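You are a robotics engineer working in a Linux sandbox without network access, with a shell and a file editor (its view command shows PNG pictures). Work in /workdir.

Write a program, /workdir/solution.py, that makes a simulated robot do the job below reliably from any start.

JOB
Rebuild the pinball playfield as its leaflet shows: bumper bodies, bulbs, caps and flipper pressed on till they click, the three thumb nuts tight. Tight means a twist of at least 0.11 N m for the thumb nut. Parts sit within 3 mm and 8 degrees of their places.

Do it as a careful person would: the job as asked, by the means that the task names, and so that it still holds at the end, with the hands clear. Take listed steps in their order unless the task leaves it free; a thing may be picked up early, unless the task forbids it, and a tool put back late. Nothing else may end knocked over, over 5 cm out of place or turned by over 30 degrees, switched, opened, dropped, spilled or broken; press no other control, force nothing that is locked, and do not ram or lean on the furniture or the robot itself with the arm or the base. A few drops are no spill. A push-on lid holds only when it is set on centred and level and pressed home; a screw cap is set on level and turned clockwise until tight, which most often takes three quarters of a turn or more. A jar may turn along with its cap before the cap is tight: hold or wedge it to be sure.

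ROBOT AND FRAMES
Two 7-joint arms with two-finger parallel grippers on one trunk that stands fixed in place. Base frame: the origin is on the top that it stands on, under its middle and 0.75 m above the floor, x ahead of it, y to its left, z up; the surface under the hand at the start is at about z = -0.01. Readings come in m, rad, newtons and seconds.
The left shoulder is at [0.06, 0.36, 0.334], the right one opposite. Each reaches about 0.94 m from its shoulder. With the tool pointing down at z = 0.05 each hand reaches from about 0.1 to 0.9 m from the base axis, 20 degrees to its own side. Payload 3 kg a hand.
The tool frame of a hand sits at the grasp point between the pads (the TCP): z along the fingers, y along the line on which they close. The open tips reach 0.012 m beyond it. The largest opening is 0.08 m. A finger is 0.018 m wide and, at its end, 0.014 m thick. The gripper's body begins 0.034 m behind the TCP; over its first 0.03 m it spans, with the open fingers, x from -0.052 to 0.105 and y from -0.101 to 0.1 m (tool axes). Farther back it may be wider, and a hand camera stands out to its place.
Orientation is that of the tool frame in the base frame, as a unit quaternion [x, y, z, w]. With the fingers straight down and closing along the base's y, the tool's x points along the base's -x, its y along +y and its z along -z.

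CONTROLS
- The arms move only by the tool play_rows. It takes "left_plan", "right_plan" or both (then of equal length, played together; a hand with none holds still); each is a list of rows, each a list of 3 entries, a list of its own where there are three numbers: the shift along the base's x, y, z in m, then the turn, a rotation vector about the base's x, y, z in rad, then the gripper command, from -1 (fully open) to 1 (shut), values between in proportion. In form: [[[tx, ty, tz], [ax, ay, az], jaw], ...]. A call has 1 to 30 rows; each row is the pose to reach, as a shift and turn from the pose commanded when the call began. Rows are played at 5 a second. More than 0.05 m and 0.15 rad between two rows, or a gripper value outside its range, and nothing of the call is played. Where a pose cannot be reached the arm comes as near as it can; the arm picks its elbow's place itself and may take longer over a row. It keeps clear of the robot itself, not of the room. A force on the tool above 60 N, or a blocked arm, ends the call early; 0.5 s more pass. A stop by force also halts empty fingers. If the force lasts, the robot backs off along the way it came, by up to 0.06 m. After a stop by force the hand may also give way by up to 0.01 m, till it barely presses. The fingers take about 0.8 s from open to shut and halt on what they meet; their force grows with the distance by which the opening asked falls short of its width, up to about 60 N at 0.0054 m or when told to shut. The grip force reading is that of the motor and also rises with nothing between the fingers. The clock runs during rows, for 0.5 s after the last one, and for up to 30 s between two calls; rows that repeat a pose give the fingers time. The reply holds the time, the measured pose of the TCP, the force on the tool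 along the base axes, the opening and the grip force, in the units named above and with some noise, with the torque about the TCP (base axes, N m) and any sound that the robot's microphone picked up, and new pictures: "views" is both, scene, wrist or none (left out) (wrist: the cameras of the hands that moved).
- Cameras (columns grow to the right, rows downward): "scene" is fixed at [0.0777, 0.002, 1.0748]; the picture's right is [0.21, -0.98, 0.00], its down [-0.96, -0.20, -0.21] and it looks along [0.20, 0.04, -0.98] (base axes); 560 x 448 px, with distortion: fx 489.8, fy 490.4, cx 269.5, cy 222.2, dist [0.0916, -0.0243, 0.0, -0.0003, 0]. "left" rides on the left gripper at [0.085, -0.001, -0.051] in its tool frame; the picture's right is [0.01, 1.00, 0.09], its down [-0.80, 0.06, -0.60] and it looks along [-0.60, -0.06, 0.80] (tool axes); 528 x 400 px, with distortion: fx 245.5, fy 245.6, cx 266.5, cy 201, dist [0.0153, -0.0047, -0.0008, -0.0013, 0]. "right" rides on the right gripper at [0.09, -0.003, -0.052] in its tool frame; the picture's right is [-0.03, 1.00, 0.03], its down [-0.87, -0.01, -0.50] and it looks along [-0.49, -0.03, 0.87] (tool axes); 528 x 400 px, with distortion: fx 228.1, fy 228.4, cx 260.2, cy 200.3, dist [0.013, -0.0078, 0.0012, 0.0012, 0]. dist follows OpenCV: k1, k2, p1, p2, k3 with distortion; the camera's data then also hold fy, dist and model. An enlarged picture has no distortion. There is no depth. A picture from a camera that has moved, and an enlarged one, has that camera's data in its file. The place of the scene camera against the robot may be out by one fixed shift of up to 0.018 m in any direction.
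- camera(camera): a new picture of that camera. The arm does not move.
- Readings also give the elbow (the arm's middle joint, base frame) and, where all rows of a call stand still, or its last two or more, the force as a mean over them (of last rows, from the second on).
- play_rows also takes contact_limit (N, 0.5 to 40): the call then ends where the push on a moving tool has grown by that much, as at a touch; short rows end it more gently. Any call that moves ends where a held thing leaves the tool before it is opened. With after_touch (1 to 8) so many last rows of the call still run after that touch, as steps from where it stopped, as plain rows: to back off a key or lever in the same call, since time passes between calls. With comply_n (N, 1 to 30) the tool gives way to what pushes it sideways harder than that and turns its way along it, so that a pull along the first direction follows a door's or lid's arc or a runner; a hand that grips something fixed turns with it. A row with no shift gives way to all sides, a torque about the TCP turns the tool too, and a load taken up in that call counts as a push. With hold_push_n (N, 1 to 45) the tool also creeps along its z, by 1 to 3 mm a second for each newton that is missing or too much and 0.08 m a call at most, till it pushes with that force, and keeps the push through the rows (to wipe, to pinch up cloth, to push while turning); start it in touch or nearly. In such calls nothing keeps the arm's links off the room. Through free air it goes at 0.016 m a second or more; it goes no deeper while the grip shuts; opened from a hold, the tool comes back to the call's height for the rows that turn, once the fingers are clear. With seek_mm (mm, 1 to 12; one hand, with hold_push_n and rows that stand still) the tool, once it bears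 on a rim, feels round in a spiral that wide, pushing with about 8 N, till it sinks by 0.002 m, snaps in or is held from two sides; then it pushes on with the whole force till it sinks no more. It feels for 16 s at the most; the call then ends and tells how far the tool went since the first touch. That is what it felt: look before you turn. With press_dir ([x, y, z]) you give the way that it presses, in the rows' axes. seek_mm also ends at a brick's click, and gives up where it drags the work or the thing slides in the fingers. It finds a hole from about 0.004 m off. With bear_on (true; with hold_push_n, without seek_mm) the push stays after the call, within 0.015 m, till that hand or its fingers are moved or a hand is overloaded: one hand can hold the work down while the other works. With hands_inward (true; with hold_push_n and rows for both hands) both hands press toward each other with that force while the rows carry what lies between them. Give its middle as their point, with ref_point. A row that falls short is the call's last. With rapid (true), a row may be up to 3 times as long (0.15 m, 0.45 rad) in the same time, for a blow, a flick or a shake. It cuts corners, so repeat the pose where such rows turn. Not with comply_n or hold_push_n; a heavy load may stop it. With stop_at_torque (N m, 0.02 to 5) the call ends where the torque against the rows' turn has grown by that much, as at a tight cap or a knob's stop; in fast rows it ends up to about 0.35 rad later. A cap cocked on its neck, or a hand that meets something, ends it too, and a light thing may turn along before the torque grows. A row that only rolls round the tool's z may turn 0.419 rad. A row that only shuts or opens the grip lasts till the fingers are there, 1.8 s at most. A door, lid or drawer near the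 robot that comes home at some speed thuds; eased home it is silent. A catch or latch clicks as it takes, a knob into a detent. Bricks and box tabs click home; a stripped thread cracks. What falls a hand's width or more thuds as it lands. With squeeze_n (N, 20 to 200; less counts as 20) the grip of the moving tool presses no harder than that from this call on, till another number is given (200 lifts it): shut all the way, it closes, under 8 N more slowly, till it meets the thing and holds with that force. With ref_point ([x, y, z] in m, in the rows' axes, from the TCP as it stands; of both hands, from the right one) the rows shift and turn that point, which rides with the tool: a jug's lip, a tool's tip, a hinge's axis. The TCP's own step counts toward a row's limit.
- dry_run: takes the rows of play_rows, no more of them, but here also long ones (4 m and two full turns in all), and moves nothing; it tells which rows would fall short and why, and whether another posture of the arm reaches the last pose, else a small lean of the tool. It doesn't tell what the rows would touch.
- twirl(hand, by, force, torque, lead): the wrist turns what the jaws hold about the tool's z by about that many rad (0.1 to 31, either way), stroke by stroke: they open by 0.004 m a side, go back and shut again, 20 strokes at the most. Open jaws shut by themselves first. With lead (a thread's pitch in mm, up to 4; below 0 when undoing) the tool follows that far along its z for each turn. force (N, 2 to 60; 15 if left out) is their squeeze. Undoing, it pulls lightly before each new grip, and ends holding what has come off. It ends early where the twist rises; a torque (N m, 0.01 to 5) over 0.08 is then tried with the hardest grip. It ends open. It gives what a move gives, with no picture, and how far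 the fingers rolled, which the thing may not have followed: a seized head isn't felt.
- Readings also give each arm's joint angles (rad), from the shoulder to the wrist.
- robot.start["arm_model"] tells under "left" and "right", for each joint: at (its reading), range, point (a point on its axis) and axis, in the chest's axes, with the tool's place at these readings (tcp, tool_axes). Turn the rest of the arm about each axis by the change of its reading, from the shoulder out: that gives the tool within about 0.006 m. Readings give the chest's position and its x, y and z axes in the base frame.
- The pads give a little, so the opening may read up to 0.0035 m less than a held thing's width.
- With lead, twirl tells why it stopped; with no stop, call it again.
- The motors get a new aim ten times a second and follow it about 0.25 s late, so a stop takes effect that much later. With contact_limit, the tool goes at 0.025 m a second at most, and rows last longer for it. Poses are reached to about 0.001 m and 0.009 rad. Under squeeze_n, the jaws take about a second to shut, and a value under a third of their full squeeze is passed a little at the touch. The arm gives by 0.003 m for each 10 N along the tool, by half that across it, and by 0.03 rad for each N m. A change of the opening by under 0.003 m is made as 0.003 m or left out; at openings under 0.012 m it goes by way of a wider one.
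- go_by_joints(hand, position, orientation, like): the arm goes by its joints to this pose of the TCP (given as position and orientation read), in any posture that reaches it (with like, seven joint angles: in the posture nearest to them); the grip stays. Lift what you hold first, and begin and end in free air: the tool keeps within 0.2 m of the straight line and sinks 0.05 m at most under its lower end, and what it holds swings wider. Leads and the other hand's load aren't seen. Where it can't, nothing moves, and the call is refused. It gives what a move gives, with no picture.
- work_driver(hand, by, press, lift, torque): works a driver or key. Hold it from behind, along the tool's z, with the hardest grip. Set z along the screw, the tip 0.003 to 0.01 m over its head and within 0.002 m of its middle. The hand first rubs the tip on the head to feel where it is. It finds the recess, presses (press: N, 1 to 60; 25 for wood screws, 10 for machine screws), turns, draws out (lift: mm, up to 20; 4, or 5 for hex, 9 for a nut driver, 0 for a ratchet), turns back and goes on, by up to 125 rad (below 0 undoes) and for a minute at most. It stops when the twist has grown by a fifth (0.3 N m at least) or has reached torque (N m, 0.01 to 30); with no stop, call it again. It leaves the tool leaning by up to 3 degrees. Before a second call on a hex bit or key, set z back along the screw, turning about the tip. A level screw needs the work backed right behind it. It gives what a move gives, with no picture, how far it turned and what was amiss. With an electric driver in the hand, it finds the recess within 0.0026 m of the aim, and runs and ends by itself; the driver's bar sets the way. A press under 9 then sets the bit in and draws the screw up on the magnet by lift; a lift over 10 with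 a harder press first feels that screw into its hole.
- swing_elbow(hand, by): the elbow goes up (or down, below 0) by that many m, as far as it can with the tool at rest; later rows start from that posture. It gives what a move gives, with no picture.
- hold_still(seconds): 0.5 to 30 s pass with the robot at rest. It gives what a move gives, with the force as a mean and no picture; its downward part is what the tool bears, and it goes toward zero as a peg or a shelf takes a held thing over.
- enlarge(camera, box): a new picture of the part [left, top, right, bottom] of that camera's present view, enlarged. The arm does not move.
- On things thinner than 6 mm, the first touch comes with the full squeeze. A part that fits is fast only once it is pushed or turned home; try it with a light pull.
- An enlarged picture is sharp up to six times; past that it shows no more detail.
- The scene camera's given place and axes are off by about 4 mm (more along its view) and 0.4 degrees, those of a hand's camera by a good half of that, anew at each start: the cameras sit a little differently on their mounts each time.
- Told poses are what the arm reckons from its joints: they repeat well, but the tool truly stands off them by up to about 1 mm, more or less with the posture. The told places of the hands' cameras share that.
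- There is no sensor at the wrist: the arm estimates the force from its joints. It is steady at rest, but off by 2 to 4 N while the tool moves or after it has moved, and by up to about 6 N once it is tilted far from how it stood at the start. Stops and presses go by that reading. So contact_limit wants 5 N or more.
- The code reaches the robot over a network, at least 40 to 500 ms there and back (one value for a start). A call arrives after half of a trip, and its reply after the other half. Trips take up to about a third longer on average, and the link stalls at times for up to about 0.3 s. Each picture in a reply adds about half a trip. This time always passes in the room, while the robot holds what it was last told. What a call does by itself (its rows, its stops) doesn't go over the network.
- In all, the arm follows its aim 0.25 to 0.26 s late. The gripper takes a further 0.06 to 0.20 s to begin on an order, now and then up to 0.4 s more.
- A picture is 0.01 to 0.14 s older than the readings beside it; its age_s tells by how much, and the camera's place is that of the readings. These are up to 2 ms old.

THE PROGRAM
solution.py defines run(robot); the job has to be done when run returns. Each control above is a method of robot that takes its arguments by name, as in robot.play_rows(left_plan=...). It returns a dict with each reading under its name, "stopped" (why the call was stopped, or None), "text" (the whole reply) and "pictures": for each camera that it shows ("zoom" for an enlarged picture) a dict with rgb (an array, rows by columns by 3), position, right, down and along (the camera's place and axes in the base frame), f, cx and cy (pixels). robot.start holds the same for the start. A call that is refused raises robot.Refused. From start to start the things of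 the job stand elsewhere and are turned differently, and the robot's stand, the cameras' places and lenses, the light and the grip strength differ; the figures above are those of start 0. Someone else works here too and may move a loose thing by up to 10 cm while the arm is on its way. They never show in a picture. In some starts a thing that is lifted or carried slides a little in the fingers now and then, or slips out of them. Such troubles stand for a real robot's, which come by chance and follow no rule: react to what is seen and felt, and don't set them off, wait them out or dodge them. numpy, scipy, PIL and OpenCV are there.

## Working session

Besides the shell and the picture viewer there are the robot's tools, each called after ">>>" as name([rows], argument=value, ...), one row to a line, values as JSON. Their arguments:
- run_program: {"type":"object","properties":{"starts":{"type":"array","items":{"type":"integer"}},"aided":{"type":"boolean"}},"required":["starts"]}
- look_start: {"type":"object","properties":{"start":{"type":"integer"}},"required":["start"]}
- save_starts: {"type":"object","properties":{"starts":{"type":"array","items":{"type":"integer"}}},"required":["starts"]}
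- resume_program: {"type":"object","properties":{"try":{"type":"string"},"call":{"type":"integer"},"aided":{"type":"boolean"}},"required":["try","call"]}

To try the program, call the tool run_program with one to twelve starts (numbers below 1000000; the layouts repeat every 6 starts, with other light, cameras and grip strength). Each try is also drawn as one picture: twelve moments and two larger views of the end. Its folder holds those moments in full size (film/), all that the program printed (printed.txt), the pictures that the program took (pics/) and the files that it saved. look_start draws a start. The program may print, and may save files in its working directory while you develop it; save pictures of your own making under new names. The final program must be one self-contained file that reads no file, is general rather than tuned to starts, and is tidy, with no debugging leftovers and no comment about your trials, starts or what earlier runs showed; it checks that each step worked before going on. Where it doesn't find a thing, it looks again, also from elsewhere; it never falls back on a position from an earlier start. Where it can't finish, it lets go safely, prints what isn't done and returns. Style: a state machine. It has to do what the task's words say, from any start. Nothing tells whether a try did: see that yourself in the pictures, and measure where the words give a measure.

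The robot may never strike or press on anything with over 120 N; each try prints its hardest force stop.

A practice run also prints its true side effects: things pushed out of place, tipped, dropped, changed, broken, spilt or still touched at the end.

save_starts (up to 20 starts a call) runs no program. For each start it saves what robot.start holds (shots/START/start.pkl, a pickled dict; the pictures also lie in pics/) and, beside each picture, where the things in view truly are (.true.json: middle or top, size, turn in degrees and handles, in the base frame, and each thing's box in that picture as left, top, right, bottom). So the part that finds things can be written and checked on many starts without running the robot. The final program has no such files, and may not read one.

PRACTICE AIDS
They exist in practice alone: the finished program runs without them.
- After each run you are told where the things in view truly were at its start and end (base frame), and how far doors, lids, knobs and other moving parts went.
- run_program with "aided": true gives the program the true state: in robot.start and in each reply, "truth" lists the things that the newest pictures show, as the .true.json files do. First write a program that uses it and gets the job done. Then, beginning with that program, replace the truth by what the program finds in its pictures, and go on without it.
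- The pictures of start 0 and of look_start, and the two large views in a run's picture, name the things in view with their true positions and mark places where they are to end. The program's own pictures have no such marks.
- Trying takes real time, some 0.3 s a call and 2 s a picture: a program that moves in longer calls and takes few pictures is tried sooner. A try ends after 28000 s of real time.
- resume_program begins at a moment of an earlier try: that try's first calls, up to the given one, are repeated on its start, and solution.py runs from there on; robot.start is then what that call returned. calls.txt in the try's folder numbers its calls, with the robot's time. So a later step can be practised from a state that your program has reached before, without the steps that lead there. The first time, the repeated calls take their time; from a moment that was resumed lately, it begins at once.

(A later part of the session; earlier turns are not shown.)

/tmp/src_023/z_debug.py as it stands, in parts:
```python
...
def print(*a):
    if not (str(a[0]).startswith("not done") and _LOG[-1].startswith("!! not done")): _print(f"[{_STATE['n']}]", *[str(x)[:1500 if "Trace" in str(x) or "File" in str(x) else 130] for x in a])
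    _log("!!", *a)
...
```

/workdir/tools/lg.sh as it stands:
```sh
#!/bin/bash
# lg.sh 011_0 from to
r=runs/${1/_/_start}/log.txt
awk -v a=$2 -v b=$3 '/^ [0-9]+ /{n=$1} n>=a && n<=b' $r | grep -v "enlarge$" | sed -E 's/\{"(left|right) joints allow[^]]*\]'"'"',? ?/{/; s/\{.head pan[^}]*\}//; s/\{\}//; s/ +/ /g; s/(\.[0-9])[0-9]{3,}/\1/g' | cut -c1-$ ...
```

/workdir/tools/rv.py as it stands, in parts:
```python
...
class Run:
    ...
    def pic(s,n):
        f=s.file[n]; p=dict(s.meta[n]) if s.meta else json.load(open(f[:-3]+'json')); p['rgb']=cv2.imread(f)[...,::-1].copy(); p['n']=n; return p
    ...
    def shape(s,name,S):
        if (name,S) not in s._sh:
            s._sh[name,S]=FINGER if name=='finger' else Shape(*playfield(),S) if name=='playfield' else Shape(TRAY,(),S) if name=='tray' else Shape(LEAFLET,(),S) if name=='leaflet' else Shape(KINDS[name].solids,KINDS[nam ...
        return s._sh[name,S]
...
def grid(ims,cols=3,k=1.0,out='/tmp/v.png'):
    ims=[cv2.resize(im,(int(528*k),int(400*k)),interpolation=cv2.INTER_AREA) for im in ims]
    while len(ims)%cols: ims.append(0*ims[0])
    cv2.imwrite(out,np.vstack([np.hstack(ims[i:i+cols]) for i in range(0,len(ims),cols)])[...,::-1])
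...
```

>>> run_program(starts=[41,42,43,44,45,46,47,48,49,50,51,52])

```text
start 41: the program ran to its end; ended at 1523 s after 733 calls; force stops 0; side effects: none; picture: runs/026_start41/film.png
truly, at the start (base frame, m): bumper skirt middle [0.339, 0.216, -0.002], turned -80.0 degrees; bumper ring middle [0.516, -0.202, 0.027], turned -94.0 degrees; bumper skirt middle [0.254, 0.333, -0.002], turned -112.0 degrees; bumper ring middle [0.509, -0.299, 0.027], turned -94.0 degrees; green post middle [0.202, 0.254, 0.004], turned 98.0 degrees; green post middle [0.176, 0.153, 0.004], turned 63.0 degrees; green post middle [0.231, 0.184, 0.004], turned 71.0 degrees; slingshot shield middle [0.302, -0.201, 0.002], turned -89.0 degrees; purple target middle [0.428, -0.293, 0.021], turned -94.0 degrees; red bumper body middle [0.444, 0.23, 0.011], turned 75.0 degrees; white bulb middle [0.437, -0.17, 0.014], turned 86.0 degrees; red bumper cap middle [0.525, 0.203, 0.003], turned 94.0 degrees; blue bumper body middle [0.448, 0.316, 0.011], turned 78.0 degrees; white bulb middle [0.434, -0.218, 0.014], turned 86.0 degrees; blue bumper cap middle [0.535, 0.319, 0.003], turned 89.0 degrees; thumb nut middle [0.262, -0.079, -0.003], turned 59.0 degrees
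truly, at the end (base frame, m): bumper skirt middle [0.436, 0.092, 0.041], turned -94.0 degrees; bumper ring middle [0.437, 0.092, 0.037], turned -94.0 degrees; bumper skirt middle [0.44, -0.007, 0.041], turned -94.0 degrees; bumper ring middle [0.439, -0.007, 0.037], turned -94.0 degrees; slingshot shield middle [0.346, -0.078, 0.063], turned -94.0 degrees; purple target middle [0.453, -0.093, 0.044], turned -94.0 degrees; red bumper body middle [0.436, 0.091, 0.069], turned 61.0 degrees; red bumper cap middle [0.436, 0.091, 0.096], turned 80.0 degrees; blue bumper body middle [0.44, -0.008, 0.069], turned 34.0 degrees; blue bumper cap middle [0.44, -0.008, 0.096], turned 45.0 degrees; thumb nut middle [0.303, -0.055, 0.072], turned 85.0 degrees; thumb nut middle [0.39, -0.101, 0.072], turned 106.0 degrees; thumb nut middle [0.321, -0.096, 0.072], turned 71.0 degrees; white flipper middle [0.319, 0.011, 0.046], turned -94.0 degrees; cream wheel middle [0.353, -0.597, 0.009], turned -82.0 degrees; leaflet middle [0.587, -0.842, 0.119], turned -94.0 degrees
[477] approach: the flipper is not where it was
calls 733 t 1522.5 cpu 88

start 42: the program ran to its end; ended at 1527 s after 659 calls; force stops 1, the hardest at 61 N; side effects: none; picture: runs/026_start42/film.png
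truly, at the start (base frame, m): bumper skirt middle [0.358, 0.244, -0.003], turned -80.0 degrees; bumper ring middle [0.52, -0.174, 0.023], turned -93.0 degrees; bumper skirt middle [0.3, 0.359, -0.003], turned -139.0 degrees; bumper ring middle [0.515, -0.26, 0.023], turned -93.0 degrees; green post middle [0.169, 0.181, 0.003], turned 95.0 degrees; green post middle [0.249, 0.134, 0.003], turned 88.0 degrees; green post middle [0.207, 0.061, 0.003], turned 57.0 degrees; slingshot shield middle [0.365, -0.18, 0.002], turned -93.0 degrees; purple target middle [0.444, -0.256, 0.017], turned -93.0 degrees; red bumper body middle [0.451, 0.198, 0.009], turned 68.0 degrees; white bulb middle [0.45, -0.146, 0.012], turned 87.0 degrees; red bumper cap middle [0.539, 0.195, 0.001], turned 77.0 degrees; blue bumper body middle [0.442, 0.298, 0.009], turned 66.0 degrees; white bulb middle [0.447, -0.189, 0.012], turned 87.0 degrees; blue bumper cap middle [0.632, 0.329, 0.001], turned 63.0 degrees; thumb nut middle [0.17, -0.008, -0.003], turned 115.0 degrees
truly, at the end (base frame, m): bumper skirt middle [0.439, 0.114, 0.035], turned -93.0 degrees; bumper ring middle [0.44, 0.115, 0.032], turned -94.0 degrees; bumper skirt middle [0.444, 0.027, 0.035], turned -93.0 degrees; bumper ring middle [0.445, 0.027, 0.032], turned -93.0 degrees; green post middle [0.323, -0.018, 0.041], turned 65.0 degrees; green post middle [0.34, -0.054, 0.041], turned 60.0 degrees; green post middle [0.401, -0.057, 0.041], turned 29.0 degrees; slingshot shield middle [0.363, -0.038, 0.055], turned -93.0 degrees; red bumper body middle [0.439, 0.115, 0.061], turned 55.0 degrees; red bumper cap middle [0.439, 0.115, 0.085], turned 63.0 degrees; blue bumper body middle [0.444, 0.026, 0.061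], turned 37.0 degrees; blue bumper cap middle [0.444, 0.026, 0.085], turned 33.0 degrees; thumb nut middle [0.34, -0.054, 0.063], turned 171.0 degrees; thumb nut middle [0.323, -0.018, 0.063], turned 142.0 degrees; thumb nut middle [0.401, -0.057, 0.063], turned 156.0 degrees; white flipper middle [0.337, 0.041, 0.04], turned -93.0 degrees
calls 659 t 1526.7 cpu 66

start 43: the program ran to its end; ended at 1481 s after 735 calls; force stops 2, the hardest at 60 N; side effects: none; picture: runs/026_start43/film.png
truly, at the start (base frame, m): bumper skirt middle [0.349, 0.254, 0.0], turned -78.0 degrees; bumper ring middle [0.488, -0.178, 0.025], turned -93.0 degrees; bumper skirt middle [0.305, 0.343, 0.0], turned -111.0 degrees; bumper ring middle [0.483, -0.261, 0.025], turned -93.0 degrees; green post middle [0.232, 0.308, 0.006], turned 70.0 degrees; green post middle [0.207, 0.205, 0.006], turned 93.0 degrees; green post middle [0.145, 0.066, 0.006], turned 121.0 degrees; slingshot shield middle [0.313, -0.135, 0.002], turned -102.0 degrees; purple target middle [0.414, -0.257, 0.02], turned -93.0 degrees; red bumper body middle [0.427, 0.22, 0.012], turned 106.0 degrees; white bulb middle [0.42, -0.15, 0.015], turned 87.0 degrees; red bumper cap middle [0.517, 0.236, 0.004], turned 82.0 degrees; blue bumper body middle [0.434, 0.335, 0.012], turned 74.0 degrees; white bulb middle [0.417, -0.192, 0.015], turned 87.0 degrees; blue bumper cap middle [0.587, 0.342, 0.004], turned 87.0 degrees; thumb nut middle [0.246, -0.013, 0.0], turned 123.0 degrees
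truly, at the end (base frame, m): bumper skirt middle [0.41, 0.111, 0.038], turned -94.0 degrees; bumper ring middle [0.411, 0.111, 0.035], turned -93.0 degrees; bumper skirt middle [0.415, 0.024, 0.038], turned -93.0 degrees; bumper ring middle [0.415, 0.025, 0.035], turned -93.0 degrees; green post middle [0.296, -0.018, 0.043], turned 14.0 degrees; green post middle [0.313, -0.054, 0.043], turned 65.0 degrees; green post middle [0.373, -0.058, 0.043], turned 92.0 degrees; slingshot shield middle [0.334, -0.038, 0.057], turned -94.0 degrees; red bumper body middle [0.41, 0.11, 0.062], turned 106.0 degrees; red bumper cap middle [0.41, 0.11, 0.085], turned 68.0 degrees; blue bumper body middle [0.415, 0.024, 0.062], turned 27.0 degrees; blue bumper cap middle [0.415, 0.024, 0.085], turned 43.0 degrees; thumb nut middle [0.296, -0.018, 0.065], turned -58.0 degrees; thumb nut middle [0.313, -0.054, 0.065], turned -85.0 degrees; thumb nut middle [0.372, -0.057, 0.065], turned -49.0 degrees; white flipper middle [0.31, 0.04, 0.042], turned -93.0 degrees
[339] approach: the cap is not where it was
calls 735 t 1481.1 cpu 75

start 44: the program ran to its end; ended at 1437 s after 697 calls; force stops 0; side effects: none; picture: runs/026_start44/film.png
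truly, at the start (base frame, m): bumper skirt middle [0.267, 0.252, 0.006], turned -59.0 degrees; bumper ring middle [0.534, -0.114, 0.034], turned -79.0 degrees; bumper skirt middle [0.188, 0.357, 0.006], turned -146.0 degrees; bumper ring middle [0.551, -0.206, 0.034], turned -79.0 degrees; green post middle [0.152, 0.214, 0.012], turned 69.0 degrees; green post middle [0.184, 0.076, 0.012], turned 74.0 degrees; green post middle [0.141, 0.115, 0.012], turned 96.0 degrees; slingshot shield middle [0.37, -0.163, 0.011], turned -76.0 degrees; purple target middle [0.474, -0.221, 0.028], turned -79.0 degrees; red bumper body middle [0.355, 0.27, 0.019], turned 117.0 degrees; white bulb middle [0.452, -0.102, 0.022], turned 101.0 degrees; red bumper cap middle [0.444, 0.297, 0.01], turned 95.0 degrees; blue bumper body middle [0.339, 0.378, 0.019], turned 91.0 degrees; white bulb middle [0.461, -0.149, 0.022], turned 101.0 degrees; blue bumper cap middle [0.443, 0.428, 0.01], turned 77.0 degrees; thumb nut middle [0.233, -0.085, 0.005], turned 126.0 degrees
truly, at the end (base frame, m): bumper skirt middle [0.383, 0.149, 0.047], turned -79.0 degrees; bumper ring middle [0.383, 0.15, 0.044], turned -79.0 degrees; bumper skirt middle [0.411, 0.057, 0.047], turned 101.0 degrees; bumper ring middle [0.412, 0.057, 0.044], turned -79.0 degrees; green post middle [0.294, -0.021, 0.054], turned 54.0 degrees; green post middle [0.322, -0.056, 0.054], turned 62.0 degrees; slingshot shield middle [0.34, -0.032, 0.069], turned -79.0 degrees; purple target middle [0.445, -0.02, 0.051], turned -80.0 degrees; red bumper cap middle [0.383, 0.15, 0.101], turned 65.0 degrees; blue bumper cap middle [0.411, 0.057, 0.101], turned 31.0 degrees; thumb nut middle [0.294, -0.022, 0.078],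 turned 101.0 degrees; thumb nut middle [0.387, -0.043, 0.078], turned 82.0 degrees; thumb nut middle [0.322, -0.056, 0.078], turned 112.0 degrees; white flipper middle [0.293, 0.045, 0.053], turned -79.0 degrees; cream wheel middle [0.479, -0.535, 0.017], turned -67.0 degrees; thrust bearing middle [0.327, -0.536, 0.003], turned 101.0 degrees
calls 697 t 1436.5 cpu 83

start 45: the program ran to its end; ended at 1562 s after 761 calls; force stops 1, the hardest at 61 N; side effects: none; picture: runs/026_start45/film.png
truly, at the start (base frame, m): bumper skirt middle [0.384, 0.201, -0.001], turned -78.0 degrees; bumper ring middle [0.498, -0.227, 0.025], turned -100.0 degrees; bumper skirt middle [0.333, 0.341, -0.001], turned -123.0 degrees; bumper ring middle [0.483, -0.315, 0.025], turned -100.0 degrees; green post middle [0.237, 0.167, 0.005], turned 103.0 degrees; green post middle [0.233, 0.077, 0.005], turned 89.0 degrees; green post middle [0.273, 0.134, 0.005], turned 56.0 degrees; slingshot shield middle [0.339, -0.216, 0.004], turned -100.0 degrees; purple target middle [0.41, -0.302, 0.02], turned -100.0 degrees; red bumper body middle [0.484, 0.203, 0.011], turned 90.0 degrees; white bulb middle [0.429, -0.191, 0.014], turned 80.0 degrees; red bumper cap middle [0.563, 0.157, 0.003], turned 78.0 degrees; blue bumper body middle [0.498, 0.27, 0.011], turned 84.0 degrees; white bulb middle [0.422, -0.235, 0.014], turned 80.0 degrees; blue bumper cap middle [0.602, 0.299, 0.003], turned 105.0 degrees; thumb nut middle [0.188, 0.005, -0.001], turned 90.0 degrees
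truly, at the end (base frame, m): bumper skirt middle [0.449, 0.069, 0.038], turned -99.0 degrees; bumper ring middle [0.443, -0.021, 0.035], turned -100.0 degrees; bumper skirt middle [0.444, -0.022, 0.038], turned -100.0 degrees; bumper ring middle [0.45, 0.07, 0.035], turned -100.0 degrees; green post middle [0.328, -0.091, 0.044], turned 71.0 degrees; green post middle [0.391, -0.102, 0.044], turned 57.0 degrees; green post middle [0.315, -0.052, 0.044], turned 59.0 degrees; slingshot shield middle [0.353, -0.077, 0.059], turned -100.0 degrees; purple target middle [0.449, -0.1, 0.041], turned -98.0 degrees; red bumper body middle [0.449, 0.069, 0.064], turned 90.0 degrees; red bumper cap middle [0.449, 0.069, 0.089], turned 63.0 degrees; blue bumper body middle [0.444, -0.021, 0.064], turned 54.0 degrees; blue bumper cap middle [0.444, -0.021, 0.089], turned 59.0 degrees; thumb nut middle [0.391, -0.102, 0.067], turned -84.0 degrees; thumb nut middle [0.315, -0.052, 0.067], turned -62.0 degrees; thumb nut middle [0.329, -0.091, 0.067], turned -103.0 degrees
[106] approach: the skirt is not where it was
[694] grip: the fingers did not get the nut free
calls 761 t 1561.6 cpu 83

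start 46: the program ran to its end; ended at 1551 s after 689 calls; force stops 0; side effects: none; picture: runs/026_start46/film.png
truly, at the start (base frame, m): bumper skirt middle [0.331, 0.252, -0.002], turned -63.0 degrees; bumper ring middle [0.506, -0.158, 0.025], turned -91.0 degrees; bumper skirt middle [0.295, 0.397, -0.002], turned -126.0 degrees; bumper ring middle [0.504, -0.248, 0.025], turned -91.0 degrees; green post middle [0.235, 0.284, 0.004], turned 109.0 degrees; green post middle [0.219, 0.109, 0.004], turned 54.0 degrees; slingshot shield middle [0.344, -0.17, 0.003], turned -91.0 degrees; purple target middle [0.429, -0.246, 0.02], turned -91.0 degrees; red bumper body middle [0.415, 0.236, 0.011], turned 84.0 degrees; white bulb middle [0.432, -0.132, 0.014], turned 89.0 degrees; red bumper cap middle [0.491, 0.27, 0.003], turned 97.0 degrees; blue bumper body middle [0.43, 0.36, 0.011], turned 104.0 degrees; white bulb middle [0.431, -0.176, 0.014], turned 89.0 degrees; blue bumper cap middle [0.528, 0.384, 0.003], turned 108.0 degrees; thumb nut middle [0.238, 0.014, -0.002], turned 89.0 degrees; thumb nut middle [0.266, -0.146, -0.002], turned 94.0 degrees
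truly, at the end (base frame, m): bumper skirt middle [0.415, 0.129, 0.038], turned -92.0 degrees; bumper ring middle [0.414, 0.129, 0.035], turned -91.0 degrees; bumper skirt middle [0.423, 0.037, 0.038], turned 89.0 degrees; bumper ring middle [0.423, 0.037, 0.035], turned -91.0 degrees; green post middle [0.298, -0.013, 0.044], turned 74.0 degrees; green post middle [0.381, -0.052, 0.044], turned 78.0 degrees; slingshot shield middle [0.339, -0.032, 0.059], turned -91.0 degrees; purple target middle [0.438, -0.041, 0.041], turned -91.0 degrees; red bumper body middle [0.415, 0.129, 0.065], turned 83.0 degrees; red bumper cap middle [0.415, 0.129, 0.09], turned 66.0 degrees; blue bumper body middle [0.423, 0.037, 0.065], turned 60.0 degrees; blue bumper cap middle [0.423, 0.037, 0.09], turned 64.0 degrees; thumb nut middle [0.317, -0.05, 0.068], turned 180.0 degrees; thumb nut middle [0.298, -0.013, 0.068], turned 122.0 degrees; thumb nut middle [0.381, -0.052, 0.068], turned 148.0 degrees; white flipper middle [0.31, 0.049, 0.043], turned -90.0 degrees
calls 689 t 1550.8 cpu 70

start 47: the program ran to its end; ended at 1543 s after 695 calls; force stops 0; side effects: none; picture: runs/026_start47/film.png
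truly, at the start (base frame, m): bumper skirt middle [0.339, 0.216, -0.002], turned -80.0 degrees; bumper ring middle [0.516, -0.202, 0.027], turned -94.0 degrees; bumper skirt middle [0.254, 0.333, -0.002], turned -112.0 degrees; bumper ring middle [0.509, -0.299, 0.027], turned -94.0 degrees; green post middle [0.202, 0.254, 0.004], turned 98.0 degrees; green post middle [0.176, 0.153, 0.004], turned 63.0 degrees; green post middle [0.231, 0.184, 0.004], turned 71.0 degrees; slingshot shield middle [0.302, -0.201, 0.002], turned -89.0 degrees; purple target middle [0.428, -0.293, 0.021], turned -94.0 degrees; red bumper body middle [0.444, 0.23, 0.011], turned 75.0 degrees; white bulb middle [0.437, -0.17, 0.014], turned 86.0 degrees; red bumper cap middle [0.525, 0.203, 0.003], turned 94.0 degrees; blue bumper body middle [0.448, 0.316, 0.011], turned 78.0 degrees; white bulb middle [0.434, -0.218, 0.014], turned 86.0 degrees; blue bumper cap middle [0.535, 0.319, 0.003], turned 89.0 degrees; thumb nut middle [0.262, -0.079, -0.003], turned 59.0 degrees
truly, at the end (base frame, m): bumper skirt middle [0.436, 0.092, 0.041], turned -94.0 degrees; bumper ring middle [0.437, 0.092, 0.037], turned -94.0 degrees; bumper skirt middle [0.44, -0.007, 0.041], turned -94.0 degrees; bumper ring middle [0.44, -0.007, 0.037], turned -94.0 degrees; green post middle [0.302, -0.055, 0.047], turned 53.0 degrees; slingshot shield middle [0.346, -0.079, 0.063], turned -94.0 degrees; purple target middle [0.453, -0.093, 0.044], turned -94.0 degrees; red bumper cap middle [0.436, 0.091, 0.096], turned 80.0 degrees; blue bumper body middle [0.44, -0.008, 0.069], turned 34.0 degrees; blue bumper cap middle [0.44, -0.008, 0.096], turned 45.0 degrees; thumb nut middle [0.303, -0.055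, 0.072], turned 64.0 degrees; thumb nut middle [0.39, -0.101, 0.072], turned 93.0 degrees; thumb nut middle [0.321, -0.096, 0.072], turned 84.0 degrees; white flipper middle [0.319, 0.011, 0.046], turned -94.0 degrees; cream wheel middle [0.353, -0.597, 0.009], turned -82.0 degrees; leaflet middle [0.587, -0.842, 0.119], turned -94.0 degrees
calls 695 t 1542.7 cpu 83

start 48: the program ran to its end; ended at 1365 s after 664 calls; force stops 0; side effects: none; picture: runs/026_start48/film.png
truly, at the start (base frame, m): bumper skirt middle [0.358, 0.244, -0.003], turned -80.0 degrees; bumper ring middle [0.52, -0.174, 0.023], turned -93.0 degrees; bumper skirt middle [0.3, 0.359, -0.003], turned -139.0 degrees; bumper ring middle [0.515, -0.26, 0.023], turned -93.0 degrees; green post middle [0.169, 0.181, 0.003], turned 95.0 degrees; green post middle [0.249, 0.134, 0.003], turned 88.0 degrees; green post middle [0.207, 0.061, 0.003], turned 57.0 degrees; slingshot shield middle [0.365, -0.18, 0.002], turned -93.0 degrees; purple target middle [0.444, -0.256, 0.017], turned -93.0 degrees; red bumper body middle [0.451, 0.198, 0.009], turned 68.0 degrees; white bulb middle [0.45, -0.146, 0.012], turned 87.0 degrees; red bumper cap middle [0.539, 0.195, 0.001], turned 77.0 degrees; blue bumper body middle [0.442, 0.298, 0.009], turned 66.0 degrees; white bulb middle [0.447, -0.189, 0.012], turned 87.0 degrees; blue bumper cap middle [0.632, 0.329, 0.001], turned 63.0 degrees; thumb nut middle [0.17, -0.008, -0.003], turned 115.0 degrees
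truly, at the end (base frame, m): bumper skirt middle [0.439, 0.115, 0.035], turned -93.0 degrees; bumper ring middle [0.439, 0.115, 0.032], turned -93.0 degrees; bumper skirt middle [0.444, 0.026, 0.035], turned -94.0 degrees; bumper ring middle [0.444, 0.026, 0.032], turned -93.0 degrees; green post middle [0.323, -0.018, 0.041], turned 66.0 degrees; green post middle [0.34, -0.055, 0.041], turned 71.0 degrees; slingshot shield middle [0.362, -0.037, 0.055], turned -93.0 degrees; purple target middle [0.458, -0.049, 0.038], turned -93.0 degrees; red bumper body middle [0.439, 0.115, 0.061], turned 70.0 degrees; red bumper cap middle [0.439, 0.115, 0.085], turned 61.0 degrees; blue bumper body middle [0.444, 0.026, 0.061], turned 35.0 degrees; blue bumper cap middle [0.444, 0.026, 0.085], turned 19.0 degrees; thumb nut middle [0.34, -0.054, 0.063], turned 175.0 degrees; thumb nut middle [0.323, -0.018, 0.063], turned 146.0 degrees; thumb nut middle [0.401, -0.057, 0.063], turned 163.0 degrees; white flipper middle [0.337, 0.041, 0.04], turned -93.0 degrees
calls 664 t 1365.2 cpu 66

start 49: the program ran to its end; ended at 1529 s after 752 calls; force stops 0; side effects: none; picture: runs/026_start49/film.png
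truly, at the start (base frame, m): bumper skirt middle [0.349, 0.254, 0.0], turned -78.0 degrees; bumper ring middle [0.488, -0.178, 0.025], turned -93.0 degrees; bumper skirt middle [0.305, 0.343, 0.0], turned -111.0 degrees; bumper ring middle [0.483, -0.261, 0.025], turned -93.0 degrees; green post middle [0.232, 0.308, 0.006], turned 70.0 degrees; green post middle [0.207, 0.205, 0.006], turned 93.0 degrees; green post middle [0.145, 0.066, 0.006], turned 121.0 degrees; slingshot shield middle [0.313, -0.135, 0.002], turned -102.0 degrees; purple target middle [0.414, -0.257, 0.02], turned -93.0 degrees; red bumper body middle [0.427, 0.22, 0.012], turned 106.0 degrees; white bulb middle [0.42, -0.15, 0.015], turned 87.0 degrees; red bumper cap middle [0.517, 0.236, 0.004], turned 82.0 degrees; blue bumper body middle [0.434, 0.335, 0.012], turned 74.0 degrees; white bulb middle [0.417, -0.192, 0.015], turned 87.0 degrees; blue bumper cap middle [0.587, 0.342, 0.004], turned 87.0 degrees; thumb nut middle [0.246, -0.013, 0.0], turned 123.0 degrees
truly, at the end (base frame, m): bumper skirt middle [0.411, 0.111, 0.038], turned -93.0 degrees; bumper ring middle [0.41, 0.111, 0.035], turned -94.0 degrees; bumper skirt middle [0.414, 0.024, 0.038], turned -93.0 degrees; bumper ring middle [0.415, 0.025, 0.035], turned -93.0 degrees; green post middle [0.297, -0.018, 0.043], turned 29.0 degrees; green post middle [0.313, -0.054, 0.043], turned 64.0 degrees; green post middle [0.372, -0.057, 0.043], turned 91.0 degrees; slingshot shield middle [0.334, -0.037, 0.057], turned -94.0 degrees; red bumper body middle [0.41, 0.11, 0.062], turned 106.0 degrees; red bumper cap middle [0.41, 0.11, 0.085], turned 50.0 degrees; blue bumper body middle [0.415, 0.024, 0.062], turned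 28.0 degrees; blue bumper cap middle [0.415, 0.024, 0.085], turned 45.0 degrees; thumb nut middle [0.296, -0.018, 0.065], turned -66.0 degrees; thumb nut middle [0.313, -0.054, 0.065], turned -88.0 degrees; thumb nut middle [0.372, -0.057, 0.065], turned -43.0 degrees; white flipper middle [0.31, 0.04, 0.042], turned -94.0 degrees
[88] approach: the skirt is not where it was
calls 752 t 1529.2 cpu 81

start 50: the program ran to its end; ended at 1359 s after 693 calls; force stops 0; side effects: none; picture: runs/026_start50/film.png
truly, at the start (base frame, m): bumper skirt middle [0.267, 0.252, 0.006], turned -59.0 degrees; bumper ring middle [0.534, -0.114, 0.034], turned -79.0 degrees; bumper skirt middle [0.188, 0.357, 0.006], turned -146.0 degrees; bumper ring middle [0.551, -0.206, 0.034], turned -79.0 degrees; green post middle [0.152, 0.214, 0.012], turned 69.0 degrees; green post middle [0.184, 0.076, 0.012], turned 74.0 degrees; green post middle [0.141, 0.115, 0.012], turned 96.0 degrees; slingshot shield middle [0.37, -0.163, 0.011], turned -76.0 degrees; purple target middle [0.474, -0.221, 0.028], turned -79.0 degrees; red bumper body middle [0.355, 0.27, 0.019], turned 117.0 degrees; white bulb middle [0.452, -0.102, 0.022], turned 101.0 degrees; red bumper cap middle [0.444, 0.297, 0.01], turned 95.0 degrees; blue bumper body middle [0.339, 0.378, 0.019], turned 91.0 degrees; white bulb middle [0.461, -0.149, 0.022], turned 101.0 degrees; blue bumper cap middle [0.443, 0.428, 0.01], turned 77.0 degrees; thumb nut middle [0.233, -0.085, 0.005], turned 126.0 degrees
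truly, at the end (base frame, m): bumper skirt middle [0.383, 0.15, 0.047], turned -80.0 degrees; bumper ring middle [0.382, 0.15, 0.044], turned -79.0 degrees; bumper skirt middle [0.411, 0.057, 0.047], turned 101.0 degrees; bumper ring middle [0.411, 0.057, 0.044], turned -79.0 degrees; slingshot shield middle [0.341, -0.032, 0.069], turned -79.0 degrees; purple target middle [0.445, -0.02, 0.051], turned -79.0 degrees; red bumper body middle [0.383, 0.15, 0.075], turned 117.0 degrees; red bumper cap middle [0.383, 0.15, 0.101], turned 64.0 degrees; blue bumper body middle [0.411, 0.057, 0.075], turned 76.0 degrees; blue bumper cap middle [0.411, 0.057, 0.101], turned 31.0 degrees; thumb nut middle [0.294, -0.022, 0.078], turned 84.0 degrees; thumb nut middle [0.387, -0.043, 0.078], turned 80.0 degrees; thumb nut middle [0.322, -0.056, 0.078], turned 121.0 degrees; white flipper middle [0.293, 0.045, 0.053], turned -79.0 degrees; cream wheel middle [0.479, -0.535, 0.017], turned -67.0 degrees; thrust bearing middle [0.327, -0.536, 0.003], turned 101.0 degrees
calls 693 t 1359.2 cpu 83

start 51: the program ran to its end; ended at 1297 s after 894 calls; force stops 0; side effects: pin flipper on the floor; picture: runs/026_start51/film.png
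truly, at the start (base frame, m): bumper skirt middle [0.384, 0.201, -0.001], turned -78.0 degrees; bumper ring middle [0.498, -0.227, 0.025], turned -100.0 degrees; bumper skirt middle [0.333, 0.341, -0.001], turned -123.0 degrees; bumper ring middle [0.483, -0.315, 0.025], turned -100.0 degrees; green post middle [0.237, 0.167, 0.005], turned 103.0 degrees; green post middle [0.233, 0.077, 0.005], turned 89.0 degrees; green post middle [0.273, 0.134, 0.005], turned 56.0 degrees; slingshot shield middle [0.339, -0.216, 0.004], turned -100.0 degrees; purple target middle [0.41, -0.302, 0.02], turned -100.0 degrees; red bumper body middle [0.484, 0.203, 0.011], turned 90.0 degrees; white bulb middle [0.429, -0.191, 0.014], turned 80.0 degrees; red bumper cap middle [0.563, 0.157, 0.003], turned 78.0 degrees; blue bumper body middle [0.498, 0.27, 0.011], turned 84.0 degrees; white bulb middle [0.422, -0.235, 0.014], turned 80.0 degrees; blue bumper cap middle [0.602, 0.299, 0.003], turned 105.0 degrees; thumb nut middle [0.188, 0.005, -0.001], turned 90.0 degrees
truly, at the end (base frame, m): bumper skirt middle [0.449, 0.069, 0.038], turned -99.0 degrees; bumper ring middle [0.45, 0.07, 0.035], turned -100.0 degrees; bumper skirt middle [0.444, -0.021, 0.038], turned -100.0 degrees; bumper ring middle [0.444, -0.021, 0.035], turned -100.0 degrees; green post middle [0.237, 0.167, 0.005], turned 103.0 degrees; green post middle [0.233, 0.077, 0.005], turned 89.0 degrees; green post middle [0.273, 0.134, 0.005], turned 56.0 degrees; slingshot shield middle [0.339, -0.216, 0.004], turned -100.0 degrees; purple target middle [0.449, -0.1, 0.041], turned -100.0 degrees; red bumper body middle [0.449, 0.069, 0.064], turned 77.0 degrees; red bumper cap middle [0.449, 0.069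, 0.089], turned 65.0 degrees; blue bumper body middle [0.444, -0.021, 0.064], turned 54.0 degrees; blue bumper cap middle [0.444, -0.021, 0.089], turned 58.0 degrees; thumb nut middle [0.188, 0.005, -0.001], turned 90.0 degrees; thumb nut middle [0.275, -0.061, -0.001], turned 108.0 degrees; thumb nut middle [0.234, -0.19, -0.001], turned 75.0 degrees
[461] approach: the flipper is not where it was
[893] no white flipper was found
[894] not done: white flipper at (26, -56)
calls 894 t 1297.0 cpu 186

start 52: the program ran to its end; ended at 1482 s after 661 calls; force stops 0; side effects: none; picture: runs/026_start52/film.png
truly, at the start (base frame, m): bumper skirt middle [0.331, 0.252, -0.002], turned -63.0 degrees; bumper ring middle [0.506, -0.158, 0.025], turned -91.0 degrees; bumper skirt middle [0.295, 0.397, -0.002], turned -126.0 degrees; bumper ring middle [0.504, -0.248, 0.025], turned -91.0 degrees; green post middle [0.235, 0.284, 0.004], turned 109.0 degrees; green post middle [0.219, 0.109, 0.004], turned 54.0 degrees; green post middle [0.146, 0.111, 0.004], turned 114.0 degrees; slingshot shield middle [0.344, -0.17, 0.003], turned -91.0 degrees; purple target middle [0.429, -0.246, 0.02], turned -91.0 degrees; red bumper body middle [0.415, 0.236, 0.011], turned 84.0 degrees; white bulb middle [0.432, -0.132, 0.014], turned 89.0 degrees; red bumper cap middle [0.491, 0.27, 0.003], turned 97.0 degrees; blue bumper body middle [0.43, 0.36, 0.011], turned 104.0 degrees; white bulb middle [0.431, -0.176, 0.014], turned 89.0 degrees; blue bumper cap middle [0.528, 0.384, 0.003], turned 108.0 degrees; thumb nut middle [0.198, -0.056, -0.002], turned 120.0 degrees
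truly, at the end (base frame, m): bumper skirt middle [0.415, 0.129, 0.038], turned -92.0 degrees; bumper ring middle [0.416, 0.129, 0.035], turned -91.0 degrees; bumper skirt middle [0.423, 0.037, 0.038], turned 88.0 degrees; bumper ring middle [0.422, 0.037, 0.035], turned -91.0 degrees; green post middle [0.298, -0.012, 0.044], turned 66.0 degrees; green post middle [0.381, -0.052, 0.044], turned 82.0 degrees; slingshot shield middle [0.339, -0.033, 0.059], turned -91.0 degrees; purple target middle [0.439, -0.042, 0.041], turned -91.0 degrees; red bumper body middle [0.415, 0.129, 0.065], turned 85.0 degrees; red bumper cap middle [0.415, 0.129, 0.09], turned 66.0 degrees; blue bumper body middle [0.423, 0.037, 0.065], turned 60.0 degrees; blue bumper cap middle [0.423, 0.037, 0.09], turned 64.0 degrees; thumb nut middle [0.317, -0.05, 0.068], turned -175.0 degrees; thumb nut middle [0.298, -0.013, 0.068], turned 154.0 degrees; thumb nut middle [0.381, -0.052, 0.068], turned 144.0 degrees; white flipper middle [0.31, 0.049, 0.043], turned -91.0 degrees
calls 661 t 1482.3 cpu 70
```

```bash
cd /workdir && python3 tools/st.py 026 | cut -c1-220 | head -40; tools/lg.sh 026_51 440 470 220 | head -60; grep -n -i "thud\|heard" runs/026_start51/log.txt | cut -c1-250 | grep -v snap
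```

```text
41 skirt 100 hand .79(.3 .4 -.2 -.2 .2 .1) sin(-.5 .5 .1) seat .89(-.4 .7 .1 .6 0 -.3)
41 skirt 126 hand .86(0 .2 -.1 0 -.3 .5) SEEK sin(.1 -.3 -.2) seat .89(.3 -.3 .1 -.2 -.1 .1)
41 ring 155 hand .88(-.1 .1 -.1 .1 0 -.6) sin(-.4 .6 1.1) seat .85(0 -1.6 1.0 0 .1 1.8)
41 ring 181 hand .92(.2 .5 .1 0 .1 -.3) sin(-.2 .7 1.2) seat .92(-.4 2.0 .9 0 0 -2.8)
41 body 207 hand .85(-.7 0 -.1 0 .1 0) sin(-.2 .1 1.1) snap28 seat .89(.1 -.1 0 0 0 0)
41 body 247 hand .81(-.4 .4 -.1 .1 -.1 0) SEEK snap12 sin(.2 .4 .5) seat .92(0 0 .4 0 0 -.1)
41 bulb 285 hand .92(-.6 .3 -.2 -.1 .1 0) sin(.8 .2 1.1) snap28 seat .95(-.7 .9 1.1 0 .1 -.2)
41 bulb 321 hand .89(-.5 .3 .2 .2 -.3 0) snap12 sin(.1 .5 .1) seat 1.00(-1.4 .4 1.3 0 -.6 -.3)
41 cap 356 hand .94(-.1 .4 0 .1 -.1 0) snap12 sin(.1 -.5 -.3) seat .98(.1 -.6 -.1 0 -.1 0)
41 cap 392 hand .97(-.2 .2 0 .1 .1 0) snap12 sin(-.3 .3 -.1) seat .96(.1 .1 -.3 0 .1 -.1)
41 target 428 hand .83(-.6 -.7 -.6 -.3 -.8 -.8) sin(-.1 .3 .1) seat .89(.3 .2 -.3 0 -.7 -.4)
41 flipper 455 hand .82(.6 0 -.6 -.3 .3 .1) sin(-.6 -.8 .7)
41 flipper 475 !approach: the flipper is not where it
41 flipper 483 hand .84(.3 .5 -.3 .1 .5 .6) snap sin(0 0 .4) seat .86(-.1 0 .3 .1 -.4 -.3)
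41 post 520 hand .84(.2 .3 .2 .1 .1 0) sin(-.6 .6 -.2) seat .90(-.1 .3 -.6 0 .1 0)
41 post 546 hand .86(0 .1 .5 0 -.1 0) sin(.1 .2 -.1) seat .90(-.4 .6 -.2 0 .1 0)
41 post 571 hand .83(-.4 .4 -.2 .3 .1 0) sin(-.3 .6 .1) seat .86(-.4 .3 -.1 0 0 0)
41 shield 597 hand .87(.2 -.2 -.2 .3 .1 -.1) sin(.9 .4 -.1) seat .89(.5 0 -.3 0 -.2 .1)
41 nut 622 hand .91(.2 .2 -.5 0 .2 0) seat .91(-.4 .2 .5 0 .3 0)
41 nut 650 hand .85(.4 .1 .3 -.1 .5 0) seat .92(-.5 .1 -.2 0 .2 0)
41 nut 680 hand .93(.2 0 .1 .2 -.1 0) sin(.5 -.2 -.2)
41 nut 701 hand .88(1.4 0 1.6 .5 1.6 0) hand .88(-.4 .1 .1 0 0 0) seat .90(0 .2 -.4 0 -.4 .4)
42 skirt 85 hand .85(.6 .2 0 .2 -.5 -1.3) sin(0 .5 .5) seat .91(.5 -.2 .2 .3 -.1 -.1)
42 skirt 111 hand .83(-.6 0 -.1 -.1 -.1 -1.2) sin(.2 -.2 .3) seat .89(.3 -.4 .1 -.5 0 .2)
42 ring 134 hand .88(-.5 .6 .3 0 -.1 -.6) sin(-.6 .3 .6) seat .87(-.6 .3 .9 0 -.2 .2)
42 ring 160 hand .90(.4 1.0 .5 0 .1 0) sin(-.5 .1 1.1) seat .88(-.6 1.0 .8 0 -.1 -1.6)
42 body 186 hand .76(.4 .1 .3 .1 .1 0) SEEK snap12 sin(.2 -.2 -.1) seat .86(-.1 -.1 .1 0 .1 0)
42 body 225 hand .78(.3 .1 .4 -.2 .1 0) sin(.3 .7 1.1) snap12 seat .83(0 -.2 .1 0 .1 0)
42 bulb 258 hand .91(.1 .2 0 1.2 .2 0) sin(.2 .5 1.2) snap45 seat .97(-1.1 .1 1.4 0 -.3 .3)
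42 bulb 293 hand .76(-.3 -.1 .2 -.3 -.5 0) sin(0 .3 1.4) snap28 seat 1.00(-.7 -1.1 1.4 0 -.5 .3)
42 cap 330 hand .86(-.4 0 -.4 0 -.1 0) sin(.1 .3 .4) snap28 seat .98(-.1 0 0 0 -.1 0)
42 cap 365 hand .97(-.3 -.4 -.2 .3 -.1 0) sin(.4 .2 .6) snap28 seat .97(-.1 -.1 -.4 0 .1 .1)
42 target 403 hand .86(-.2 0 0 .3 -.6 0) sin(-.2 .1 .7) seat .88(.3 -.1 0 .2 -.7 -.4)
42 flipper 428 hand .89(-.1 -.1 -.1 .3 .4 .4) sin(-.3 .2 1.3) snap45 seat .85(-.2 -.2 -.2 .1 -.4 -.5)
42 post 465 hand .80(-.2 .8 -.3 -.1 0 0) sin(-.4 .3 -.1) seat .91(-.1 -.4 .2 0 -.1 .1)
42 post 490 hand .86(0 0 .3 .2 .3 0) sin(-.7 .1 .2) seat .88(.2 -.2 -.4 0 0 .1)
42 post 515 hand .87(-.3 .5 .1 .1 .1 0) sin(-.2 -.1 -.1) seat .83(.1 -.4 -.1 0 -.1 .1)
42 shield 543 hand .85(.6 -.7 -.1 .4 0 -.2) sin(.6 .6 -.4) seat .87(.2 .9 -.3 .2 -.1 0)
42 nut 569 hand .82(.2 -.4 0 0 .4 0) seat .82(.1 .3 -.3 0 .2 .8)
42 nut 599 hand .84(.2 .5 .1 0 .2 0) seat .81(-.1 -.1 .1 0 .4 0)
 440 t671.6 play_ l (30, [-50.8, -801.1, -210.6]) P [390.1, -264.3, 150.0] F [1.9, 0.3, -0.8] w 74.7 
 441 t673.1 play_ l (4, [-66.5, -55.2, -16.2]) P [324.3, -319.8, 133.8] F [1.5, 0.0, 1.2] w 74.7 
 fit#127 flipper 0.94 [ 340.57 -330.4 -7.37 -51.62 -0.05 -0.09] d [ 2.17 -2.26 -0.05 -0.09 0.04 -0. ]
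 443 t676.1 play_ l (9, [-0.6, -0.2, -98.3]) P [323.0, -319.9, 34.8] F [1.9, 0.8, 0.1] w 74.7 
 fit#128 flipper 0.85 [ 340.77 -330.56 -7.24 -51.69 0.08 0.31] d [ 0.29 0.43 0.08 0.25 -0.19 -0.07]
 445 t678.4 play_ l (1, [0.8, -0.3, -6.1]) P [323.6, -319.5, 29.0] F [-0.5, 0.4, -0.8] w 74.7 
== grip white flipper at (26, -56) (after call 445)
 446 t679.9 play_ l (4, [0.2, -0.7, -16.4]) {'contact_limit': 9} P [323.8, -320.9, 13.1] F [-1.5, 1.4, -0.5] w 74.7 
 447 t681.5 play_ l (2, [0.0, 0.0, 0.0]) {'squeeze_n': 200} P [323.9, -320.8, 13.2] F [-1.6, 1.3, -0.5] w 60.8 
 448 t683.0 play_ l (4, [0.0, 0.0, 18.0]) {'contact_limit': 40} P [324.2, -319.8, 30.7] F [0.0, 1.6, -3.5] w 60.8 
 449 t683.9 play_ l (1, [0.0, 0.0, 0.0]) P [324.1, -320.0, 30.7] F [0.0, 1.6, -3.4] w 60.8 
== carry white flipper at (26, -56) (after call 449)
 450 t687.9 play_ l (16, [38.7, 429.0, 111.3]) P [362.6, 108.6, 142.3] F [0.7, -1.1, 0.1] w 60.8 
 fit#129 flipper 0.86 [ -0.98 20.17 -20.55 70.12 0.33 0.58] d [-0.27 -0.69 -0.05 0.02 0.39 0.22]
 held True [ 0.36 0.27 0.02 -0.13 0.41 -0.42]
== set_down white flipper at (26, -56) (after call 451)
 452 t690.9 play_ l (7, [-0.1, 0.6, -77.9]) P [362.7, 108.8, 64.5] F [0.6, 0.2, 1.2] w 60.8 
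== sink_in white flipper at (26, -56) (after call 452)
 453 t692.2 play_ l (3, [0.0, 0.0, -7.2]) {'contact_limit': 8} P [362.1, 109.4, 57.4] F [0.0, 0.7, 0.8] w 60.8 
 454 t694.8 play_ l (8, [0.0, 0.0, -7.0]) {'contact_limit': 8} P [362.4, 109.1, 52.8] F [0.7, 1.3, 1.1] w 60.8 STOP stopped in row 8 (left hand): contact
 455 t697.1 play_ l (8, [0.0, 0.0, 0.0]) {'hold_push_n': 12, 'press_dir': [-0.0, 0.0, -1.0]} P [362.8, 109.0, 52.8] F [-0.9, 2.7, 8.3] w 60.8 
 off [ 0.23 0.39 0.48 -0.3 -0.05 0.48]
 456 t698.0 play_ l (1, [0.0, 0.0, 1.3]) P [362.8, 109.3, 52.7] F [-0.6, 2.8, 4.7] w 60.8 
 457 t699.9 play_ l (2, [0.0, 0.0, 0.0]) P [362.9, 109.4, 52.8] F [-0.4, 0.6, -1.4] w 76.9 
 458 t701.4 play_ l (3, [0.0, 0.0, 25.0]) P [362.5, 109.4, 75.2] F [0.4, 1.6, -1.4] w 76.9 
== choose white flipper at (26, -56) (after call 458)
 459 dry every row is in reach
 plan 3.5 left MOUNT [363.59 109.13 52.05 10.08 -0.43 -0.33] [335.03 7.31 52.73 10.38 -0. 0. ] cpu 0.0
== approach white flipper at (26, -56) (after call 459)
 460 t708.2 play_ l (29, [1.1, -0.3, 58.3]) P [363.4, 108.6, 133.4] F [-0.4, 0.1, -0.6] w 76.9 
 fit#130 flipper 0.16 [375.21 85.85 32.26 -97.54 -0.1 0.46] d [-0.23 0.09 -0.04 0.07 0.04 2.38]
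!! approach: the flipper is not where it was
== recover white flipper at (26, -56) (after call 461)
 462 t709.7 play_ l (1, [0.0, 0.0, 0.1]) P [363.3, 108.5, 133.5] F [-0.4, 0.1, -0.7] w 76.9 
== look_again white flipper at (26, -56) (after call 462)
 463 dry every row is in reach
 464 t711.9 play_ l (6, [55.9, 23.8, 115.0]) P [418.9, 133.0, 248.6] F [-0.6, -0.4, -1.8] w 79.7 
 fit#131 flipper 0.25 [ 360.16 95.24 32.3 -102.46 -0.16 0.54] d [-0. 1.9 -0.02 0. -0.02 -2.54]
 fit#132 post 0.98 [274.18 134.03 -7.35 -99.95 -0.02 -0.03] d [ 0.23 -0.03 -0.03 -0.02 0.03 0. ]
== choose white flipper at (26, -56) (after call 466)
== find_lost_part white flipper at (26, -56) (after call 466)
 467 dry every row is in reach
 468 t714.7 play_ l (4, [0.3, -0.7, -0.1]) P [419.9, 131.6, 248.3] F [0.0, -0.1, -0.9] w 79.7 
 fit#133 flipper 0.39 [363.89 118.48 19.01 32.9 5.64 -3.33] d [ -0.16 0.17 -10.85 -5.99 2.65 -5.31]Exception ignored on flushing sys.stdout:
BrokenPipeError: [Errno 32] Broken pipe
```

View /workdir/runs/026_start51/film.png

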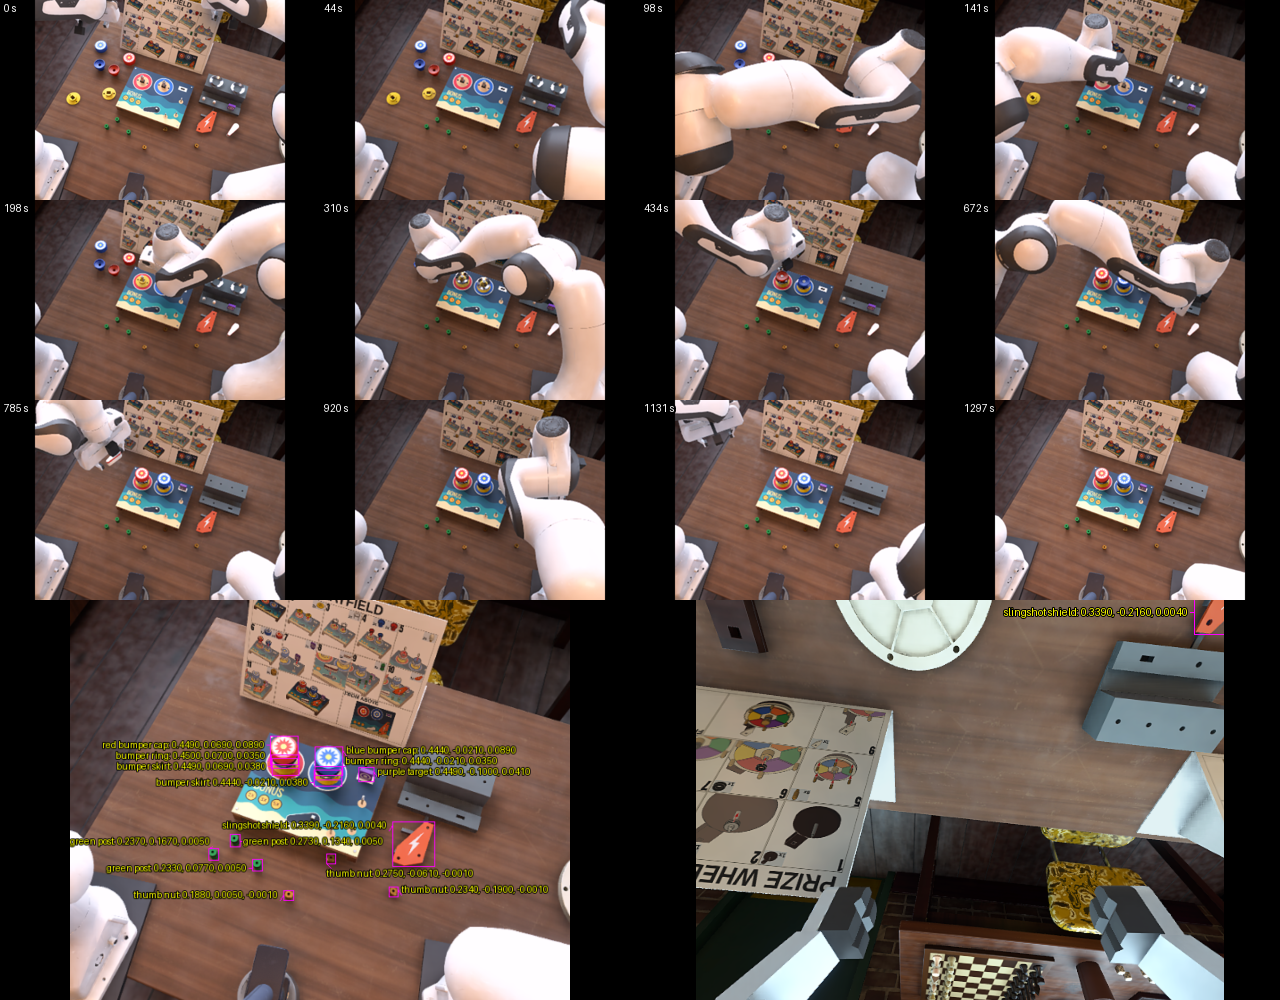

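```bash
cd /workdir && cat > tools/t2_.py <<'EOF'
from rv import *
R=Run('026_start51'); Q=Run('026_start41')
f=cv2.imread(glob.glob(R.d+'/film/08_*')[0])[...,::-1]; print(f.shape)
h,w=f.shape[:2]
ims=[R.pic(451)['rgb'],R.pic(461)['rgb'],R.pic(469)['rgb'],cv2.resize(f[int(.12*h):int(.42*h),int(.12*w):int(.44*w)],(528,400),interpolation=cv2.INTER_CUBIC),Q.pic(477)['rgb']]
ns=[n for n in Q.file if n>477][:1]; ims+=[Q.pic(n)['rgb'] for n in ns]
grid(ims,3,0.9)
EOF
python3 tools/t2_.py; tools/lg.sh 026_41 470 486 200
```

```text
(400, 640, 3)
 470 t674.7 play_ l (8, [0.0, 0.0, -7.1]) {'contact_limit': 8} P [342.2, 125.3, 54.7] F [-3.0, 0.4, 1.8] w 66.9 STOP stopped in row 8 (left hand): contact
 471 t677.0 play_ l (8, [0.0, 0.0, 0.0]) {'hold_push_n': 12, 'press_dir': [-0.0, 0.0, -1.0]} P [342.3, 124.9, 54.5] F [-4.0, 2.5, 11.1] w 66.9 
 off [-0.59 -0.8 0.74 0.28 0.09 -0.02]
 472 t677.9 play_ l (1, [0.0, 0.0, 2.1]) P [341.9, 125.1, 54.4] F [0.3, -0.8, 2.2] w 66.9 
 473 t679.6 play_ l (2, [0.0, 0.0, 0.0]) P [341.7, 125.1, 54.4] F [-1.2, -0.6, 0.8] w 79.8 
 474 t680.9 play_ l (3, [0.0, 0.0, 25.0]) P [341.9, 125.3, 79.0] F [-1.3, -1.5, 0.6] w 79.8 
== choose white flipper at (26, -56) (after call 474)
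 475 dry every row is in reach
 plan 4.2 left MOUNT [ 341.45 124.98 54.73 -163.79 -0.01 0.09] [317.1 12. 55.13 15.93 0. 0. ] cpu 0.8
== approach white flipper at (26, -56) (after call 475)
 476 t688.4 play_ l (29, [-0.4, -0.3, 62.7]) P [341.2, 125.0, 141.1] F [0.0, 0.2, 0.1] w 79.8 
 fit#133 flipper 0.93 [339.72 148.34 33.81 83.84 -0.03 -0.08] d [-0. -0.02 -0.33 0.11 -0.07 -2.37]
!! approach: the flipper is not where it was
== recover white flipper at (26, -56) (after call 477)
 478 t689.8 play_ l (1, [0.0, 0.0, 0.6]) P [341.3, 125.1, 142.3] F [0.5, 0.5, 0.0] w 79.8 
== look_again white flipper at (26, -56) (after call 478)
 479 dry every row is in reach
 480 t692.1 play_ l (7, [-38.9, -54.1, 109.2]) P [302.9, 71.1, 251.6] F [-1.0, -0.6, 0.7] w 79.8 
 fit#134 flipper 1.00 [339.17 147.98 33.75 83.92 0.08 0.47] d [ 0.39 -1.19 -0.08 -0.05 0.55 0.08]
== choose white flipper at (26, -56) (after call 481)
 482 t698.6 play_ l (22, [137.9, 466.3, 108.4]) P [440.6, 537.1, 359.8] F [-0.1, -0.2, 0.7] w 79.8 
 483 dry every row is in reach
 plan 4.7 right MOUNT [ 344.55 126.93 54.31 -166.08 -0.47 -0.08] [317.1 12. 55.13 15.93 0. 0. ] cpu 0.9
== approach white flipper at (26, -56) (after call 483)
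 484 t705.9 play_ r (30, [74.1, 401.1, -132.0]) P [514.7, -136.7, 228.0] F [-0.4, -0.7, -0.5] w 79.5 
 485 t710.5 play_ r (20, [-170.2, 263.4, -86.5]) P [344.4, 126.7, 141.8] F [-0.8, 0.0, -0.9] w 79.5 
 fit#135 flipper 0.93 [339.71 147.07 33.54 83.76 -0.03 0.08] d [-1.6 4.49 -0.21 0.07 -0.39 -0.15]
```

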